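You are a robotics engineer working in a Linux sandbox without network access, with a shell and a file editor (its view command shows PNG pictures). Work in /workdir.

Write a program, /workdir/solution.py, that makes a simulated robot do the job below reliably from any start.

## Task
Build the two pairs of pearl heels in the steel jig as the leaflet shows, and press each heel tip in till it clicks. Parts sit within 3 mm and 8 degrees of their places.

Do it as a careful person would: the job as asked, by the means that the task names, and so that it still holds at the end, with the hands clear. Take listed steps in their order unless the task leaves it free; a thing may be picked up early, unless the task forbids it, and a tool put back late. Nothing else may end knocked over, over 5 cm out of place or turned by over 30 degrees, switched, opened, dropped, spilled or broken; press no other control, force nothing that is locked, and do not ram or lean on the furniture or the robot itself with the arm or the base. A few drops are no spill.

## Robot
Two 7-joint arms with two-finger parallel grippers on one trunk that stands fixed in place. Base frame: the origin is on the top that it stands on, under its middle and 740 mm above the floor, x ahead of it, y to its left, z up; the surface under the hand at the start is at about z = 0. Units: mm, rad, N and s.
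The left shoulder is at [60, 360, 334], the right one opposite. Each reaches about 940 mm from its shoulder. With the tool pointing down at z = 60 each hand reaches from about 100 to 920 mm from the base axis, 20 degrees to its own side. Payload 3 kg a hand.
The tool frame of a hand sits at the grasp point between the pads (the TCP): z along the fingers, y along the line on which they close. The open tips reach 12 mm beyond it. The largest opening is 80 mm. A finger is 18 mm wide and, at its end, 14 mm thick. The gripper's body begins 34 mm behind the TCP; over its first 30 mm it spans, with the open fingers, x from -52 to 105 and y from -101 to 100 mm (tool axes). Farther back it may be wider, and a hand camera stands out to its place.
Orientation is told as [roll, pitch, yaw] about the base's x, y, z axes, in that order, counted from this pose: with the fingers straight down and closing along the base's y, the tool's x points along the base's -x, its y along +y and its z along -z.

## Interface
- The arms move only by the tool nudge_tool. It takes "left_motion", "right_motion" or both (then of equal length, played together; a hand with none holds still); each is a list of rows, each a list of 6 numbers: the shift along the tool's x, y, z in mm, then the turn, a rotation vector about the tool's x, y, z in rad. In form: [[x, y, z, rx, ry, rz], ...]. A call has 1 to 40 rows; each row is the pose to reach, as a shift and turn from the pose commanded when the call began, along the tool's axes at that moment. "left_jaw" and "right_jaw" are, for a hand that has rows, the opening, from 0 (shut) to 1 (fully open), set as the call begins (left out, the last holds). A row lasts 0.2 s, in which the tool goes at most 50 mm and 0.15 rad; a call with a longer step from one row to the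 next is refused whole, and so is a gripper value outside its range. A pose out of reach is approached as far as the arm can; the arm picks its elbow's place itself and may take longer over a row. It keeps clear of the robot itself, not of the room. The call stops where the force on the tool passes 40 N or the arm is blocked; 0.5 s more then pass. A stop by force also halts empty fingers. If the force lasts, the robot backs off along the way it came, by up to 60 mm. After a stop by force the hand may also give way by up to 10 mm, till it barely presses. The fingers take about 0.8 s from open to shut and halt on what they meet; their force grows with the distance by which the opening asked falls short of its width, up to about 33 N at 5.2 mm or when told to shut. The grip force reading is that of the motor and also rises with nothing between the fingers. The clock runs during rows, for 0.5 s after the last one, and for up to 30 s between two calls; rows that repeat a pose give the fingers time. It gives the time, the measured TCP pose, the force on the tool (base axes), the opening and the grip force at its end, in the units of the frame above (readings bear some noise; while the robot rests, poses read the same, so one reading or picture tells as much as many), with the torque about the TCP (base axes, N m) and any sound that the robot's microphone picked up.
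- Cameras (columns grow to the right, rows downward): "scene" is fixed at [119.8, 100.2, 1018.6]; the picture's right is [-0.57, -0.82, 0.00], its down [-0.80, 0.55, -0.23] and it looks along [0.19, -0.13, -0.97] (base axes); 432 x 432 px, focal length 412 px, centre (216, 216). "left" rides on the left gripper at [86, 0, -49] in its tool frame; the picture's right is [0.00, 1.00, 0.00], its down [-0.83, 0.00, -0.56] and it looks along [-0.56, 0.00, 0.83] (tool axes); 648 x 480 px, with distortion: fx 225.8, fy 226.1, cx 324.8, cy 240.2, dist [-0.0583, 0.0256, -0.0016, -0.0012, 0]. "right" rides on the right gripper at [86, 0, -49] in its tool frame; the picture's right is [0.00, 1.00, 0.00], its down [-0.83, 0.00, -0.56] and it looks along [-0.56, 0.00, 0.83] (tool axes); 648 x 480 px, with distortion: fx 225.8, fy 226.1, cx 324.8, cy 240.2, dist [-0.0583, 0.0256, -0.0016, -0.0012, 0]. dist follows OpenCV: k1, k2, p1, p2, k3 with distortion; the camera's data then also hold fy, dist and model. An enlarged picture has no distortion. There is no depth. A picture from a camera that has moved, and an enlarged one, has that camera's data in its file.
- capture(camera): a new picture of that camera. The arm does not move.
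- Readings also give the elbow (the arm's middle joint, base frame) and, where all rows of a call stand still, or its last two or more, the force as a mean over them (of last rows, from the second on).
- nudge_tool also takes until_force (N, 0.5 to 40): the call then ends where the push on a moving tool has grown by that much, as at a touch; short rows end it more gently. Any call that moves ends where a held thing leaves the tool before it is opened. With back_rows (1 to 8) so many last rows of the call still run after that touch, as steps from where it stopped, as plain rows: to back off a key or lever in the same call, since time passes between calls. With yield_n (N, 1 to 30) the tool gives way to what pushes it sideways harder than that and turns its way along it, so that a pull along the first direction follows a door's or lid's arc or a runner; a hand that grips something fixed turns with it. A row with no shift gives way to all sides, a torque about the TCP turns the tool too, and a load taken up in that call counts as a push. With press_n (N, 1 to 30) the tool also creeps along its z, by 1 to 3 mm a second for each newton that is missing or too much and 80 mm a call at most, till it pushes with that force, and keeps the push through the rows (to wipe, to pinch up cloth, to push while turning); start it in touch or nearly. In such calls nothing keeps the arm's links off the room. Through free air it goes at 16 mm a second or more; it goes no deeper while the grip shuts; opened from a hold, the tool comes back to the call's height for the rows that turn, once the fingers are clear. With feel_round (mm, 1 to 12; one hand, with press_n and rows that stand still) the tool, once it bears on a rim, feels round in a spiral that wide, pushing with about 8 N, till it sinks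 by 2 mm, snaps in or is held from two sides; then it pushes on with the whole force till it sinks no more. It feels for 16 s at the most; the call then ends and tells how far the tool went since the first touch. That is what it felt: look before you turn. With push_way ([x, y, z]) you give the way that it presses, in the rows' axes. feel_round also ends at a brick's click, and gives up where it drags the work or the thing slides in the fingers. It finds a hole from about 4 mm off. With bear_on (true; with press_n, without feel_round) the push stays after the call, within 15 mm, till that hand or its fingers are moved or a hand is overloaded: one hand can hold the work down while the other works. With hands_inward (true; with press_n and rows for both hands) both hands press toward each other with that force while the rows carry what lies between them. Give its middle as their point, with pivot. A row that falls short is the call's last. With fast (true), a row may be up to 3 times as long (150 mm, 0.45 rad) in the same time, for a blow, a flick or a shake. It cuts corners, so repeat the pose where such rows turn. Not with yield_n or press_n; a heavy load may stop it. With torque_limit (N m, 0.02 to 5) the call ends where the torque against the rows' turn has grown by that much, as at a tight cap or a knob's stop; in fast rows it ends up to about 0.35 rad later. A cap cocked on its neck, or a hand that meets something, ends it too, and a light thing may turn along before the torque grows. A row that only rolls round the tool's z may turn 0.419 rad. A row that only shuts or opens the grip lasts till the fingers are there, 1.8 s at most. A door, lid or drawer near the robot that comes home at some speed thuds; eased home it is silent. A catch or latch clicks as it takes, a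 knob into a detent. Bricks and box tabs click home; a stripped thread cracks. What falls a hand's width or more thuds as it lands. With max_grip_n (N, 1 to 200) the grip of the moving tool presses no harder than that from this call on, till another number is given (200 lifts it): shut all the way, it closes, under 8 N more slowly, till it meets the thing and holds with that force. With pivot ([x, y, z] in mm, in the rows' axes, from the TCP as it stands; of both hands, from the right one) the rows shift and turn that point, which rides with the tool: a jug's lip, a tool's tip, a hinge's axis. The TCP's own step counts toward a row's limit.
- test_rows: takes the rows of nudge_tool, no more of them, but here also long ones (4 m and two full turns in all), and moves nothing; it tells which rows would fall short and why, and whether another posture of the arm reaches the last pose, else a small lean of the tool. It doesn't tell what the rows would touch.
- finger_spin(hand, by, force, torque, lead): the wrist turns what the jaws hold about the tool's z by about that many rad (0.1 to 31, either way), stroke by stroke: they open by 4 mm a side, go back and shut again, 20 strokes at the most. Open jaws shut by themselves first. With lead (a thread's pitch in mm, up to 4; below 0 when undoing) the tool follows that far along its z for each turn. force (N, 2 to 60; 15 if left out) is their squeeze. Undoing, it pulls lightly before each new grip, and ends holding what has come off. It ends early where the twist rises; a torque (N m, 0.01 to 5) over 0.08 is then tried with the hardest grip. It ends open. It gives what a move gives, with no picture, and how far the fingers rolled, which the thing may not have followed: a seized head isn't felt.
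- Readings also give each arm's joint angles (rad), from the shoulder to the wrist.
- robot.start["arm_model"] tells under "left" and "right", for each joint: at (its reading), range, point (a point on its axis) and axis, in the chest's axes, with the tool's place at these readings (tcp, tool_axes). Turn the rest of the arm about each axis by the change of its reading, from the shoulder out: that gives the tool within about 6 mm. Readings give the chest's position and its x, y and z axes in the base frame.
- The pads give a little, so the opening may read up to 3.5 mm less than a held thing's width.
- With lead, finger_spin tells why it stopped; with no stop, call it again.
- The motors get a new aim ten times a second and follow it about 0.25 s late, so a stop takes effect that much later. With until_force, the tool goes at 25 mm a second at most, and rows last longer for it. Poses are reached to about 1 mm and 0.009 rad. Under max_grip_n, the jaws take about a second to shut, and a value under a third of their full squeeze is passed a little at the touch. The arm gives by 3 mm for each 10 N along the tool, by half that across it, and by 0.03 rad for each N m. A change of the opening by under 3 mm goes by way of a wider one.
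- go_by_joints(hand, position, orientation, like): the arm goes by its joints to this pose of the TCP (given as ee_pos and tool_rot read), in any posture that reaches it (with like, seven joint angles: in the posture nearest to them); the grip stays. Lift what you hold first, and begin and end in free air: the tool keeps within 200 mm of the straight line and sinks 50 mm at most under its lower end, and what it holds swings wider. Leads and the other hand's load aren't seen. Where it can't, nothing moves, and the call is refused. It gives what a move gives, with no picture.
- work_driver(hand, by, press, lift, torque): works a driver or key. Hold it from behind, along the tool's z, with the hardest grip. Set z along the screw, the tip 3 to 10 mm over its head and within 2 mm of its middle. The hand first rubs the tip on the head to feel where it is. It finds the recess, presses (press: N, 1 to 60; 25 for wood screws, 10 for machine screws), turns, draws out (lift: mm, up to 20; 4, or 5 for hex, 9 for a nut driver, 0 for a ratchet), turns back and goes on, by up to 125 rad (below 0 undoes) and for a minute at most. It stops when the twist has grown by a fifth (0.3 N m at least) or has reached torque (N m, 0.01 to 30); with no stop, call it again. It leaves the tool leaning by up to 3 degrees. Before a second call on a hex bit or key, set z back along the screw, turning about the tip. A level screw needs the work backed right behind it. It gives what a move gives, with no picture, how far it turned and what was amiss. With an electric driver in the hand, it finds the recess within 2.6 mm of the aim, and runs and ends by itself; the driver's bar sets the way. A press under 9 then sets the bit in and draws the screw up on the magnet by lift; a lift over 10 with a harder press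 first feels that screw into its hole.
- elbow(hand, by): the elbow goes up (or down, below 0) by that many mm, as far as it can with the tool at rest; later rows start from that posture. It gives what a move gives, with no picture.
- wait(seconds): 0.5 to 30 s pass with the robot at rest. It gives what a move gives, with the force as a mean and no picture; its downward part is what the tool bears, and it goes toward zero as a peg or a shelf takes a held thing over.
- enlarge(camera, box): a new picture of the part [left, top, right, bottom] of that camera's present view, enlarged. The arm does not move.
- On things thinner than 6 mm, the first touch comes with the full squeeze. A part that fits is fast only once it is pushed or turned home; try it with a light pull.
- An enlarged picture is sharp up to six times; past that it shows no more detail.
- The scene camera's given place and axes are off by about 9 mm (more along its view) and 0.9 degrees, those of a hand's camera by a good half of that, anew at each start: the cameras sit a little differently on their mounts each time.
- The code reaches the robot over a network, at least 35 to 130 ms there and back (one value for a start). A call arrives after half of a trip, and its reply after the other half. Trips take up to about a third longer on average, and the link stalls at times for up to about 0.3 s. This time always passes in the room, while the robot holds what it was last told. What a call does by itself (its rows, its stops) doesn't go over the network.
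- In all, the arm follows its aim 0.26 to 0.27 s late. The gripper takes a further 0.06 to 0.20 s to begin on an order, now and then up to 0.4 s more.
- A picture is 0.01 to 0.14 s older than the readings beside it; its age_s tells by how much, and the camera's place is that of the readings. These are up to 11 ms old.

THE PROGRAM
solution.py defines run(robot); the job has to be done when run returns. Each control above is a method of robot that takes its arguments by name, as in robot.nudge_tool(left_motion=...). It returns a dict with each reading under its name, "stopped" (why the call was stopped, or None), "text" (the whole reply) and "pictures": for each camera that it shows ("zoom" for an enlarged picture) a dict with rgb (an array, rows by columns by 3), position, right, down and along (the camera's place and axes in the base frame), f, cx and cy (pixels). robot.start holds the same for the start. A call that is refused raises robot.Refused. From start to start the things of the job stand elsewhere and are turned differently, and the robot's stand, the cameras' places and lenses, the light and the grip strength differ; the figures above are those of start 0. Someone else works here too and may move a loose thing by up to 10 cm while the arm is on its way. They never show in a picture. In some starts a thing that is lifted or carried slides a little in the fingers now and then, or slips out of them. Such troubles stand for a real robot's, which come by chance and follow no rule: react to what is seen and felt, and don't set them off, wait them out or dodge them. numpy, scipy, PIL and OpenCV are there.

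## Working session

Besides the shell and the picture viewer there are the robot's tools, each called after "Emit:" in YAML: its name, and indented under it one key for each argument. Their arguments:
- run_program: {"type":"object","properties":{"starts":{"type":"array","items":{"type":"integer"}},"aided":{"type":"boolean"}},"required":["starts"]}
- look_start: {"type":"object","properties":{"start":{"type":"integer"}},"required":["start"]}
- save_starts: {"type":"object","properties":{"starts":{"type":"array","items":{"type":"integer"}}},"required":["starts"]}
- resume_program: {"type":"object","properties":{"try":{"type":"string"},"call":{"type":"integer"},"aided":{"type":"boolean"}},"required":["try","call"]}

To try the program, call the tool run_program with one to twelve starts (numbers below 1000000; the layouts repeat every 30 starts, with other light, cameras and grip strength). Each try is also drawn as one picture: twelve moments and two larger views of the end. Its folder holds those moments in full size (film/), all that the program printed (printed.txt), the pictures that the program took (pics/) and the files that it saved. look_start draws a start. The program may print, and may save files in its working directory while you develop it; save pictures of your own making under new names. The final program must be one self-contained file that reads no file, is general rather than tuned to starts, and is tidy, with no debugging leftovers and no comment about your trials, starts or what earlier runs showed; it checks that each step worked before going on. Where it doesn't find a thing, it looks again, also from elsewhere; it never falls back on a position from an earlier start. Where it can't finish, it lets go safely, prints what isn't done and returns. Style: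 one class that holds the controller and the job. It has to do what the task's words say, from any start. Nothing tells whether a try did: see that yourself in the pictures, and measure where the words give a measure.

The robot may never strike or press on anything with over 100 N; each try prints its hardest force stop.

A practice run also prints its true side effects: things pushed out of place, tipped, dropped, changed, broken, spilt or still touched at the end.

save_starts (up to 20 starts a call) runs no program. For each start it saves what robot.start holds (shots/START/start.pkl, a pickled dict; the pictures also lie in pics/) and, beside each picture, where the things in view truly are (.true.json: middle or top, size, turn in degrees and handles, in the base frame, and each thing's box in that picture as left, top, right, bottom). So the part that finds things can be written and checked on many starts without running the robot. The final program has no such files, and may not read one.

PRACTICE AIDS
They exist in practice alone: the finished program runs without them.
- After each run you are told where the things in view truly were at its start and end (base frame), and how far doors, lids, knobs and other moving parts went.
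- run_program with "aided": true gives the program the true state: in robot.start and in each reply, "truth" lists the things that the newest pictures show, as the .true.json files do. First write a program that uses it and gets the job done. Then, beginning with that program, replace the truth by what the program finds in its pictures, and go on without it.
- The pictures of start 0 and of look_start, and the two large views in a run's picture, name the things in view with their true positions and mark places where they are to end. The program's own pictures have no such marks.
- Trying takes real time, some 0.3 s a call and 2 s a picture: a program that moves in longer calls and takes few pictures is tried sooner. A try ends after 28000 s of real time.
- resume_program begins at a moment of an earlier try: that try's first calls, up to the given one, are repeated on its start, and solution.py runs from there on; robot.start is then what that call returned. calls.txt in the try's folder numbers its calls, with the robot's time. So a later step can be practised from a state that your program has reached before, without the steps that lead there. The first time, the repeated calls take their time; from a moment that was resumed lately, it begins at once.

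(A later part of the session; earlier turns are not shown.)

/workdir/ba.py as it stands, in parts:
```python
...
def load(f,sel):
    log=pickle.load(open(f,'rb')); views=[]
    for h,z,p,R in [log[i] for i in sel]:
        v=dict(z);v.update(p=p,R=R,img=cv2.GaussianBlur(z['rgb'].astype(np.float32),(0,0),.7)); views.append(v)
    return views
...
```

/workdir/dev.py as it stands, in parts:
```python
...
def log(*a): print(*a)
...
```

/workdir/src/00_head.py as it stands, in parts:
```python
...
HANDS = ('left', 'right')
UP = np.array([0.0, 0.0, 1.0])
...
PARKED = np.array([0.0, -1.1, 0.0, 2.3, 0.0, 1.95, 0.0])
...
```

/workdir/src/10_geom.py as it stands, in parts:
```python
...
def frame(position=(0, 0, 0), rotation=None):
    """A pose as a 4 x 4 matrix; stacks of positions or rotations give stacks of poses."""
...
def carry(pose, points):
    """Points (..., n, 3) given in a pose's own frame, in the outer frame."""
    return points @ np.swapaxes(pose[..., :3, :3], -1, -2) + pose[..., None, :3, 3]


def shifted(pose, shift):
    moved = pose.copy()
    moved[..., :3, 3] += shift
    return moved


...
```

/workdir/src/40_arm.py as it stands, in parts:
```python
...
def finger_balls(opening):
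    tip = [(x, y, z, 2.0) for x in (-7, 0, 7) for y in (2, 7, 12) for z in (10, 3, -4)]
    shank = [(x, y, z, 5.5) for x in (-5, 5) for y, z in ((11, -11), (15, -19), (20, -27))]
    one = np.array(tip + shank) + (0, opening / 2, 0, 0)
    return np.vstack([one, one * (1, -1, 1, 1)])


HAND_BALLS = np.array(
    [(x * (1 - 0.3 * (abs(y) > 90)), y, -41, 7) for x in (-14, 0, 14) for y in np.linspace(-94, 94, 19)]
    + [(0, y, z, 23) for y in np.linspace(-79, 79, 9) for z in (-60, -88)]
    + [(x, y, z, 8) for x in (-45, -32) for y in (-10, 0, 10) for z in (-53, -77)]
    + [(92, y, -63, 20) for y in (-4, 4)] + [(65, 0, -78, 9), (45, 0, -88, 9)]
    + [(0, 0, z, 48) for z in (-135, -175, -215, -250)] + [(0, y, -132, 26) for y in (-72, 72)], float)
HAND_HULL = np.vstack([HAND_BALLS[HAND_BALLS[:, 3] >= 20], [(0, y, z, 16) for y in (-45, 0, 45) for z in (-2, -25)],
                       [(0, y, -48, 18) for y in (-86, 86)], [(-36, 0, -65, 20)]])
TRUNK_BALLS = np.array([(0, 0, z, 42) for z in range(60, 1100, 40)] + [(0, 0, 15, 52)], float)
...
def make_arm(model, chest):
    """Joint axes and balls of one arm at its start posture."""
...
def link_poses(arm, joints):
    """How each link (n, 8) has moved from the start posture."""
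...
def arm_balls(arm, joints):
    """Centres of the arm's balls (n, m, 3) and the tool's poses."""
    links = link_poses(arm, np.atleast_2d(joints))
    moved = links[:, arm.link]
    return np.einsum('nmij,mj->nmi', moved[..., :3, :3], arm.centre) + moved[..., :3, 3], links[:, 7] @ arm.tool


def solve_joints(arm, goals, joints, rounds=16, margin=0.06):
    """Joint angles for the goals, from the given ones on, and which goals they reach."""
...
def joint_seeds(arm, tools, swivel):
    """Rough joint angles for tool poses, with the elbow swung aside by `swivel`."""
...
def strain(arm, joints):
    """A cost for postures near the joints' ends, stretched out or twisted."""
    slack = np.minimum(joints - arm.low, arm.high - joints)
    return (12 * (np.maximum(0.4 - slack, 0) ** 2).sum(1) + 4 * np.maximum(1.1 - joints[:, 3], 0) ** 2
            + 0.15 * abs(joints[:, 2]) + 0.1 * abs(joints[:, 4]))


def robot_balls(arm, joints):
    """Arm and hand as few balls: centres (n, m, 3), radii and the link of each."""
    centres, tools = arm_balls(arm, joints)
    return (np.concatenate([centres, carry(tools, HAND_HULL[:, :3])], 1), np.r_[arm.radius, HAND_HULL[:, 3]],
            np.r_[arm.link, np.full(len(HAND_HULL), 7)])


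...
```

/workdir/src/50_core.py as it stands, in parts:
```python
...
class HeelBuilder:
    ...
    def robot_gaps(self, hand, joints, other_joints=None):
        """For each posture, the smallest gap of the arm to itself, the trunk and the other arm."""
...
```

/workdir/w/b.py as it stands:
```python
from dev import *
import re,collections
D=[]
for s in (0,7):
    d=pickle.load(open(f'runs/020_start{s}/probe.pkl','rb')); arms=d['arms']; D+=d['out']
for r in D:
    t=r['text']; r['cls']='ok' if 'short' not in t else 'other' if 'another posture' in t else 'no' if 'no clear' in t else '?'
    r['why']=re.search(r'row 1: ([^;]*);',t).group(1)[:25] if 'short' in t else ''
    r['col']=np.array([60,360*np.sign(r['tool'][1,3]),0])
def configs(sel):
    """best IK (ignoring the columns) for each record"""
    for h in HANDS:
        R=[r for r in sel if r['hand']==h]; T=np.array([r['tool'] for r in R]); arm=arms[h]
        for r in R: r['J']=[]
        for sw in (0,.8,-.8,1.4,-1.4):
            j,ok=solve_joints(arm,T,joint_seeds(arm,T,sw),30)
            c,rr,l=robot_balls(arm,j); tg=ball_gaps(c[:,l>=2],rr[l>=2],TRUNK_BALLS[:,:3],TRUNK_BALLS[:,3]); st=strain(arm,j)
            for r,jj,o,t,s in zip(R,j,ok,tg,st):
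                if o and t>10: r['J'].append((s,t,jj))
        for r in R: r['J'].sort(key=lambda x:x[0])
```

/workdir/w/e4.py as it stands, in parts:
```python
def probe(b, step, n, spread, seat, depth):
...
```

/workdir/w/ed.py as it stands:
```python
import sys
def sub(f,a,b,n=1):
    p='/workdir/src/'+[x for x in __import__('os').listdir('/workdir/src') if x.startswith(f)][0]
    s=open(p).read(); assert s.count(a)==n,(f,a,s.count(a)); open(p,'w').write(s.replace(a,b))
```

```bash
cd /workdir && export OMP_NUM_THREADS=1 OPENBLAS_NUM_THREADS=1; cat > w/a.py <<'E'
exec(open('w/b.py').read())
from scipy.optimize import minimize
C=[r for r in D if not r['own']]; configs(C)
C=[r for r in C if r['J'] and r['J'][0][0]<1.5]; y=np.array([r['cls']!='no' for r in C])
T=np.array([r['tool'] for r in C]); col=np.array([r['col'] for r in C]); sg=np.sign(col[:,1])
pickle.dump((T,col,sg,y,C),open('w/C.pkl','wb'))
def fit2(H0,B0,lam=2e-3):
    n,m=len(H0),len(B0)
    def gaps(x):
        P=x[:4*n].reshape(n,4); B=x[4*n:].reshape(m,4)
        W=carry(T,P[:,:3])-col[:,None]
        d=W[:,:,None]-B[:,:3]; N=np.linalg.norm(d,axis=-1)
        return N-P[:,3,None]-B[:,3], d/N[...,None]
    x0=np.r_[np.ravel(H0),np.ravel(B0)].astype(float)
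    def loss(x,s):
        G,U=gaps(x); m0=G.min((1,2)); E=np.exp(-(G-m0[:,None,None])/s); S=E.sum((1,2)); g=m0-s*np.log(S); w=E/S[:,None,None]
        sig=1/(1+np.exp(-np.clip(g/s,-40,40))); p=.01+.97*sig
        L=-np.where(y,np.log(p),np.log(1-p)).sum()+lam*((x-x0)**2).sum()
        dg=-np.where(y,1/p,-1/(1-p))*.97*sig*(1-sig)/s; w=w*dg[:,None,None]
        gw=(w[...,None]*U); gP=np.einsum('nij,nki->kj',T[:,:3,:3],gw.sum(2))
        return L,np.r_[np.c_[gP,-w.sum((0,2))].ravel(),np.c_[-gw.sum((0,1)),-w.sum((0,1))].ravel()]+2*lam*(x-x0)
    x=x0
    for s in (6,3,1.5,1): x=minimize(loss,x,args=(s,),jac=True,method='L-BFGS-B',options=dict(maxiter=400)).x
    G=gaps(x)[0]; g=G.min((1,2))
    print('acc',((g>0)==y).mean(),'false ok',((g>0)&~y).sum(),'false no',((g<=0)&y).sum())
    near=(g<3)&(g>-25); k=np.unravel_index(G.reshape(len(g),-1).argmin(1)[near],(n,m))
    print(np.c_[x[:4*n].reshape(n,4).round(),np.bincount(k[0],minlength=n)].astype(int).tolist()); print(np.c_[x[4*n:].reshape(m,4).round(),np.bincount(k[1],minlength=m)].astype(int).tolist())
    for lo,hi in ((-99,-10),(-10,-5),(-5,0),(0,5),(5,10),(10,20),(20,99)): print(lo,y[(g>=lo)&(g<hi)].sum(),((g>=lo)&(g<hi)).sum(),end=' | ')
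    print()
H=[(0,80,-65,35),(0,-80,-65,35),(0,0,-65,35),(90,0,-60,30),(0,0,-130,60),(0,0,-207,70),(0,0,-260,60),(0,50,0,15),(0,-50,0,15),(-36,0,-65,30)]
B=[(0,0,20,95),(-60,0,30,95),(0,0,90,90),(0,0,160,80),(0,0,220,80),(0,0,280,80),(0,60,334,80),(0,-60,334,80),(0,0,334,80),(-50,0,400,80)]
fit2(H,B)
E
time ./py w/a.py
```

```text
acc 0.9781144781144782 false ok 14 false no 12
[[2, 80, -51, 26, 44], [0, -82, -49, 25, 48], [0, 0, -65, 35, 0], [82, 3, -60, 25, 61], [11, 35, -130, 56, 19], [10, -31, -212, 64, 25], [3, 1, -260, 56, 2], [0, 51, 3, 16, 85], [2, -56, 20, 7, 65], [-30, -3, -55, 30, 46]]
[[-3, 0, 41, 101, 44], [-60, 0, 30, 95, 0], [0, -2, 95, 102, 281], [-3, -1, 165, 68, 19], [-18, -10, 221, 62, 4], [-10, -3, 286, 66, 1], [-34, 67, 329, 74, 13], [-11, -55, 342, 67, 8], [13, 9, 333, 80, 25], [-50, 0, 400, 80, 0]]
-99 3 568 | -10 2 59 | -5 7 86 | 0 73 80 | 5 48 49 | 10 112 116 | 20 228 230 | 
real	0m29.308s
user	0m28.232s
sys	0m0.334s
```

```bash
cd /workdir && export OMP_NUM_THREADS=1 OPENBLAS_NUM_THREADS=1; cat > w/a.py <<'E'
from dev import *
from scipy.optimize import minimize
T,col,sg,y,C=pickle.load(open('w/C.pkl','rb'))
arms=pickle.load(open('runs/020_start0/probe.pkl','rb'))['arms']
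def fit3(H,B0,lam=2e-3,arm=True):
    W=carry(T,H[:,:3])-col[:,None]; rad=H[:,3]
    if arm:
        A=np.array([arm_balls(arms[r['hand']],r['J'][0][2])[0][0] for r in C]); a=arms['left']; k=a.link>=6
        W=np.concatenate([W,A[:,k]-col[:,None]],1); rad=np.r_[rad,a.radius[k]]
    m=len(B0); x0=np.ravel(B0).astype(float)
    def gaps(x):
        B=x.reshape(m,4); d=W[:,:,None]-B[:,:3]; N=np.linalg.norm(d,axis=-1); return N-rad[:,None]-B[:,3], d/N[...,None]
    def loss(x,s):
        G,U=gaps(x); k=G.reshape(len(G),-1).argmin(1); i,j=np.unravel_index(k,G.shape[1:]); n=np.arange(len(G)); g=G[n,i,j]; u=U[n,i,j]
        sig=1/(1+np.exp(-np.clip(g/s,-40,40))); p=.01+.97*sig
        L=-np.where(y,np.log(p),np.log(1-p)).sum()+lam*((x-x0)**2).sum()
        dg=-np.where(y,1/p,-1/(1-p))*.97*sig*(1-sig)/s; gr=np.zeros((m,4)); np.add.at(gr,j,np.c_[-u,-np.ones(len(u))]*dg[:,None])
        return L,gr.ravel()+2*lam*(x-x0)
    x=x0
    for s in (5,2.5): x=minimize(loss,x,args=(s,),jac=True,method='L-BFGS-B',options=dict(maxiter=100)).x
    G=gaps(x)[0]; g=G.min((1,2))
    print('acc',((g>0)==y).mean(),'false ok',((g>0)&~y).sum(),'false no',((g<=0)&y).sum())
    near=(g<3)&(g>-25); k=np.unravel_index(G.reshape(len(g),-1).argmin(1)[near],G.shape[1:])
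    print(np.c_[x.reshape(m,4).round(),np.bincount(k[1],minlength=m)].astype(int).tolist())
    for lo,hi in ((-99,-10),(-10,-5),(-5,0),(0,5),(5,10),(10,20),(20,99)): print(lo,y[(g>=lo)&(g<hi)].sum(),((g>=lo)&(g<hi)).sum(),end=' | ')
    print()
B=[(0,0,20,95),(0,0,90,100),(0,0,160,80),(0,0,220,70),(0,0,280,70),(0,60,334,80),(0,-60,334,80),(0,0,334,80)]
fit3(HAND_HULL,B)
fit3(np.vstack([HAND_BALLS,finger_balls(80)]),B)
fit3(np.vstack([HAND_BALLS,finger_balls(30)]),B)
fit3(np.vstack([HAND_BALLS,finger_balls(80)]),[(0,0,80,120)]+B[3:])
E
time ./py w/a.py
```

```text
acc 0.9461279461279462 false ok 34 false no 30
[[-2, 1, 20, 92, 1], [-1, -1, 91, 108, 320], [4, -1, 161, 72, 29], [-7, -8, 217, 52, 3], [-5, -6, 286, 58, 1], [-8, 67, 342, 70, 16], [-19, -69, 332, 73, 9], [19, 23, 364, 88, 20]]
-99 1 554 | -10 7 71 | -5 22 85 | 0 63 89 | 5 45 47 | 10 107 111 | 20 228 230 | 
acc 0.9503367003367004 false ok 31 false no 28
[[-2, 2, 41, 104, 51], [-1, -2, 100, 105, 271], [2, -2, 159, 75, 34], [-7, -8, 216, 53, 3], [-6, -6, 286, 58, 1], [-7, 66, 342, 70, 16], [-12, -64, 336, 72, 7], [24, 8, 361, 78, 15]]
-99 1 546 | -10 4 78 | -5 23 87 | 0 54 77 | 5 52 54 | 10 101 105 | 20 238 240 | 
acc 0.9267676767676768 false ok 50 false no 37
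[[10, 11, 44, 97, 72], [-3, -4, 102, 107, 223], [6, 6, 152, 82, 64], [-7, -4, 216, 53, 3], [-6, -5, 286, 58, 1], [-8, 67, 347, 71, 13], [-16, -64, 334, 77, 11], [24, 8, 361, 79, 13]]
-99 1 556 | -10 7 70 | -5 29 75 | 0 57 91 | 5 49 56 | 10 94 102 | 20 236 237 | 
acc 0.9393939393939394 false ok 36 false no 36
[[-2, -1, 91, 108, 319], [23, 2, 196, 48, 32], [-4, -7, 285, 58, 2], [-7, 66, 342, 71, 17], [-11, -61, 331, 72, 10], [34, 10, 363, 73, 10]]
-99 0 552 | -10 6 72 | -5 30 90 | 0 44 66 | 5 49 56 | 10 107 112 | 20 237 239 | 
real	2m49.532s
user	2m4.078s
sys	0m43.805s
```

```bash
cd /workdir && cat > w/p.py <<'E'
from ed import sub
sub('40','''HAND_HULL = np.vstack([HAND_BALLS[HAND_BALLS[:, 3] >= 20], [(0, y, z, 16) for y in (-45, 0, 45) for z in (-2, -25)],
                       [(0, y, -48, 18) for y in (-86, 86)], [(-36, 0, -65, 20)]])
''','''HAND_HULL = np.array([(0, -81, -50, 26), (0, 81, -50, 26), (0, -40, -55, 28), (0, 40, -55, 28), (-30, 0, -55, 30),
                      (82, 0, -60, 25), (0, -51, 4, 15), (0, 51, 4, 15), (0, 0, -130, 58), (0, 0, -210, 64)], float)
''')
sub('40','''    balls = [(0, shoulder * (1, 1, 0) + (x, 0, z), r)
             for x, z, r in ((-2, 15, 76), (-70, 30, 85), (0, 75, 66), (0, 130, 60), (0, 180, 60), (0, 230, 62), (0, 280, 64))]
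    balls += [(0, shoulder * (1, 1, 0) + (x, y, 5), 24) for x in (-5, -35) for y in (-72, 72)]
    balls += [(1, shoulder + axes[1] * side, 60) for side in (-68, 0, 68)]
    balls += [(2, shoulder + upper * along, 60) for along in (70, 130, 190, 250)]
''','''    balls = [(0, shoulder * (1, 1, 0) + (x, 0, z), r)
             for x, z, r in ((-2, 41, 101), (-60, 30, 95), (0, 95, 102), (0, 165, 68), (0, 220, 58), (0, 285, 62))]
    balls += [(1, shoulder + axes[1] * side, r) for side, r in ((-62, 70), (0, 80), (62, 70))]
    balls += [(2, shoulder + upper * along, 68) for along in (70, 130, 190, 250)]
''')
sub('50','np.r_[other_radii + 15, TRUNK_BALLS[:, 3] - 8]','np.r_[other_radii, TRUNK_BALLS[:, 3]]')
sub('50','radii[links <= 2] + 15))','radii[links <= 2]))')
E
cd w && python p.py && cd .. && export OMP_NUM_THREADS=1 OPENBLAS_NUM_THREADS=1; cat >> dev.py <<'E'
_state=state
def state(run,n=None):
    b=_state(run,n); st=pickle.load(open('shots/0/start.pkl','rb'))
    for h in HANDS:
        new=make_arm(st['arm_model'][h],frame(st['chest position'],np.transpose(st['chest axes'])))
        b.arms[h]=new
    b.barred={h:[] for h in HANDS}; return b
E
cat > w/a.py <<'E'
exec(open('w/b.py').read())
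b=state('019_start3'); b.things=[]; b.jig=frame((1351,4,0))
def table(name,x,ok,bins):
    print(name,' '.join('%g:%d/%d'%(lo,ok[(x>=lo)&(x<hi)].sum(),((x>=lo)&(x<hi)).sum()) for lo,hi in zip(bins,bins[1:])))
B=[-999,-20,-10,-5,0,5,10,15,20,25,30,35,40,50,70,999]
for own in (False,True):
    G=[];Y=[];S=[]
    for h in HANDS:
        R=[r for r in D if r['hand']==h and r['own']==own]; T=np.array([r['tool'] for r in R]); arm=b.arms[h]; g=np.full(len(R),-998.); s=g*0+9
        for sw in (0,.8,-.8):
            j,ok=solve_joints(arm,T,joint_seeds(arm,T,sw)); gg=np.where(ok,b.robot_gaps(h,j,PARKED),-998); st=strain(arm,j)
            better=np.minimum(gg,20)-5*st>np.minimum(g,20)-5*s; g[better]=gg[better]; s[better]=st[better]
        G+=list(g);S+=list(s);Y+=[r['cls']!='no' for r in R]
    G,Y,S=map(np.array,(G,Y,S)); table('rows own=%d'%own,G,Y,B); table('  strain',S[G>5],Y[G>5],[0,.5,1,1.5,2,2.5,3,9])
rows=pickle.load(open('w/probe.pkl','rb'))
for own in (False,True):
    R=[x for x in rows if x[0]==own and x[1]!='noroute']
    G=np.array([b.robot_gaps(x[6],x[5]['j'][None],x[5]['other'])[0] for x in R]); Y=np.array([x[1]!='refused' for x in R]); S=strain(b.arms['left'],np.array([x[5]['j'] for x in R]))
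    table('joints own=%d'%own,G,Y,B); table('  strain',S[G>30],Y[G>30],[0,.5,1,1.5,2,2.5,3,9])
    R=[x for x in R if x[1]!='refused']
    G=np.array([b.robot_gaps(x[6],solve_joints(b.arms[x[6]],shifted(x[5]['tool'],np.arange(110,-1,-22)[:,None]*UP*1.) if 0 else frame(x[5]['tool'][:3,3]+np.arange(110,-1,-22)[:,None]*UP,x[5]['tool'][:3,:3]),np.tile(x[5]['at'],(6,1)))[0],x[5]['other']).min() for x in R]); Y=np.array([x[1]=='ok' for x in R]); S=strain(b.arms['left'],np.array([x[5]['j'] for x in R]))
    table('descent own=%d'%own,G,Y,B); table('  strain',S[G>5],Y[G>5],[0,.5,1,1.5,2,2.5,3,9])
E
./py w/a.py
```

```text
rows own=0 -999:119/1254 -20:19/174 -10:16/92 -5:29/97 0:59/71 5:54/56 10:55/55 15:62/64 20:46/47 25:50/50 30:39/39 35:34/34 40:30/30 50:14/14 70:3/3
  strain 0:322/325 0.5:25/26 1:17/17 1.5:17/18 2:2/2 2.5:4/4 3:0/0
rows own=1 -999:99/569 -20:10/51 -10:8/30 -5:12/24 0:24/26 5:27/27 10:24/24 15:27/27 20:27/27 25:27/27 30:23/23 35:23/23 40:22/22 50:18/18 70:2/2
  strain 0:49/49 0.5:40/40 1:48/48 1.5:69/69 2:5/5 2.5:8/8 3:1/1
joints own=0 -999:0/0 -20:0/0 -10:0/0 -5:1/2 0:6/7 5:4/5 10:11/13 15:4/5 20:15/17 25:9/10 30:16/16 35:12/13 40:24/24 50:36/36 70:29/29
  strain 0:110/111 0.5:2/2 1:2/2 1.5:3/3 2:0/0 2.5:0/0 3:0/0
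descent own=0 -999:2/2 -20:0/5 -10:0/3 -5:3/6 0:11/12 5:7/9 10:15/15 15:8/8 20:8/8 25:13/13 30:13/13 35:8/8 40:18/18 50:31/31 70:16/16
  strain 0:132/133 0.5:1/1 1:2/2 1.5:2/3 2:0/0 2.5:0/0 3:0/0
joints own=1 -999:0/0 -20:1/4 -10:1/4 -5:3/11 0:10/14 5:9/13 10:8/9 15:11/11 20:4/4 25:11/12 30:11/13 35:10/11 40:19/24 50:53/57 70:46/46
  strain 0:33/33 0.5:27/27 1:32/32 1.5:35/43 2:10/12 2.5:2/4 3:0/0
descent own=1 -999:0/3 -20:1/9 -10:0/5 -5:1/6 0:9/12 5:8/9 10:8/8 15:4/5 20:5/6 25:9/10 30:12/15 35:11/11 40:16/20 50:45/46 70:32/32
  strain 0:37/37 0.5:28/28 1:34/34 1.5:33/38 2:10/15 2.5:6/8 3:2/2
```

```bash
cd /workdir && export OMP_NUM_THREADS=1 OPENBLAS_NUM_THREADS=1; cat > w/a.py <<'E'
exec(open('w/b.py').read())
b=state('019_start3'); b.things=[]; b.jig=frame((1351,4,0))
def detail(hand,j):
    other=HANDS[hand=='left']
    c,r,l=robot_balls(b.arms[hand],j[None]); o,orr,ol=robot_balls(b.arms[other],PARKED)
    D=np.linalg.norm(c[0][:,None]-o[0],axis=2)-r[:,None]-orr; D[l<2]=999
    i,k=np.unravel_index(D.argmin(),D.shape)
    T=np.linalg.norm(c[0][:,None]-TRUNK_BALLS[:,:3],axis=2)-r[:,None]-TRUNK_BALLS[:,3]; T[l<2]=999
    w=link_poses(b.arms[hand],j[None])[0,5]@np.r_[b.arms[hand].points[5],1]
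    return 'other %3.0f l%d#%d %s vs l%d %s | trunk %3.0f l%d | wrist-sh %3.0f wz %3.0f'%(D.min(),l[i],i,c[0][i].round().astype(int),ol[k],o[0][k].round().astype(int),T.min(),l[np.unravel_index(T.argmin(),T.shape)[0]],np.linalg.norm(w[:3]-b.arms[other].points[1]),w[2])
for j in ([1.199, 0.641, 0.178, 1.725, 0.203, 0.673, -1.248],[1.221, 0.728, 0.146, 1.518, 0.182, 0.99, -1.99],[0.957, 0.602, 0.421, 1.923, 0.503, 0.373, 1.774],[1.174, 0.586, 0.177, 1.779, 0.226, 0.813, -1.79],[1.187, 0.521, 0.185, 1.946, 0.205, 0.513, -1.001],[1.07, 1.111, 0.514, 0.95, -0.214, 1.141, -1.462]): print(detail('left',np.array(j)))
rows=pickle.load(open('w/probe.pkl','rb'))
L=[(x[1]=='refused',detail(x[6],x[5]['j']),x[6]) for x in rows if not x[0] and x[1]!='noroute']
print()
for ref,t,h in sorted(L,key=lambda x:int(x[1].split('wrist-sh')[1].split()[0]))[:22]: print(ref,h[0],t)
E
./py w/a.py
```

```text
other   5 l7#30 [ 151 -286  129] vs l0 [  60 -360   95] | trunk  36 l3 | wrist-sh 201 wz 326
other   8 l7#31 [ 179 -375  130] vs l0 [  60 -360   95] | trunk  27 l3 | wrist-sh 189 wz 343
other   9 l7#31 [ 150 -280  132] vs l0 [  60 -360   95] | trunk  78 l3 | wrist-sh 240 wz 306
other  21 l7#31 [ 191 -335  131] vs l0 [  60 -360   95] | trunk  48 l3 | wrist-sh 218 wz 340
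other  18 l7#30 [ 139 -256  131] vs l0 [  60 -360   95] | trunk  53 l3 | wrist-sh 232 wz 323
other  13 l7#30 [ 184 -369  131] vs l0 [  60 -360   95] | trunk  39 l3 | wrist-sh 181 wz 332

True l other  12 l6#22 [ 200 -325  359] vs l1 [  60 -360  334] | trunk  11 l3 | wrist-sh 146 wz 359
True l other  16 l7#33 [ 219 -355  352] vs l1 [  60 -360  334] | trunk  45 l3 | wrist-sh 181 wz 349
True l other  29 l7#33 [ 233 -347  345] vs l1 [  60 -360  334] | trunk  32 l3 | wrist-sh 201 wz 346
False r other  10 l5#21 [194 314 343] vs l1 [ 60 360 334] | trunk  66 l3 | wrist-sh 201 wz 289
False l other  32 l7#25 [ 151 -261  181] vs l0 [  60 -360   95] | trunk  72 l3 | wrist-sh 203 wz 354
True l other  23 l7#33 [ 222 -320  343] vs l1 [  60 -360  334] | trunk  70 l3 | wrist-sh 208 wz 360
True l other  24 l7#33 [ 217 -300  351] vs l1 [  60 -298  334] | trunk  72 l3 | wrist-sh 214 wz 348
True l other  37 l7#33 [ 234 -318  363] vs l1 [  60 -360  334] | trunk  69 l3 | wrist-sh 215 wz 360
False l other  20 l7#30 [ 192 -345  127] vs l0 [  60 -360   95] | trunk  39 l3 | wrist-sh 219 wz 322
False r other  13 l5#21 [192 295 361] vs l1 [ 60 298 334] | trunk  75 l3 | wrist-sh 221 wz 343
False l other  68 l7#33 [ 271 -348  347] vs l1 [  60 -360  334] | trunk  61 l3 | wrist-sh 224 wz 344
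False l other  22 l7#31 [ 191 -347  140] vs l0 [  60 -360   95] | trunk  57 l3 | wrist-sh 225 wz 322
False r other  15 l5#21 [177 253 388] vs l1 [ 60 298 334] | trunk  95 l3 | wrist-sh 229 wz 374
False r other  24 l5#21 [206 312 365] vs l1 [ 60 360 334] | trunk  66 l3 | wrist-sh 229 wz 345
False l other  31 l7#33 [ 224 -307  365] vs l1 [  60 -360  334] | trunk 158 l3 | wrist-sh 230 wz 362
True l other  11 l7#30 [ 173 -347  153] vs l0 [  60 -360   95] | trunk  51 l3 | wrist-sh 231 wz 363
False l other  35 l7#31 [ 204 -357  142] vs l0 [  60 -360   95] | trunk  41 l3 | wrist-sh 231 wz 334
False r other  23 l5#21 [205 302 334] vs l1 [ 60 298 334] | trunk  57 l3 | wrist-sh 233 wz 334
False r other  24 l5#21 [203 309 296] vs l1 [ 60 360 334] | trunk  78 l3 | wrist-sh 233 wz 282
False l other  72 l7#30 [ 228 -289  143] vs l0 [  60 -360   95] | trunk  46 l3 | wrist-sh 235 wz 349
False r other  33 l5#21 [218 329 368] vs l1 [ 60 360 334] | trunk  32 l3 | wrist-sh 236 wz 348
True l other  -3 l7#31 [ 157 -364  155] vs l0 [  60 -360   95] | trunk  16 l3 | wrist-sh 240 wz 348
```

```bash
cd /workdir && ls && wc -l src/*.py && cat mk.sh && ls runs | tail -30
```

```text
ba.py
base.py
dev.py
dv.py
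fs.py
gv.py
kin.py
mk.sh
mont.py
pics
prof.py
py
runs
shots
shp.py
solution.py
src
st.py
start0
tile.py
tr.py
v
w
    74 src/00_head.py
    82 src/10_geom.py
   217 src/20_contour.py
   161 src/25_models.py
   244 src/30_detect.py
   251 src/40_arm.py
    94 src/45_grips.py
   257 src/50_core.py
   118 src/60_find.py
   260 src/70_pick.py
   142 src/80_place.py
   106 src/90_job.py
  2006 total
#!/bin/bash
# usage: mk.sh [extra dev files...]
cd /workdir; cat src/*.py "$@" > solution.py; python -c "import ast;ast.parse(open('solution.py').read())"; wc -l solution.py
009_start33
009_start34
009_start35
009_start37
009_start42
009_start45
009_start46
010_start0
011_start0
012_start0
013_start0
014_start0
015_start0
016_start0
017_start1
017_start2
017_start7
017_start8
018_start0
018_start2
019_start11
019_start12
019_start15
019_start16
019_start3
019_start4
019_start5
019_start6
020_start0
020_start7
```

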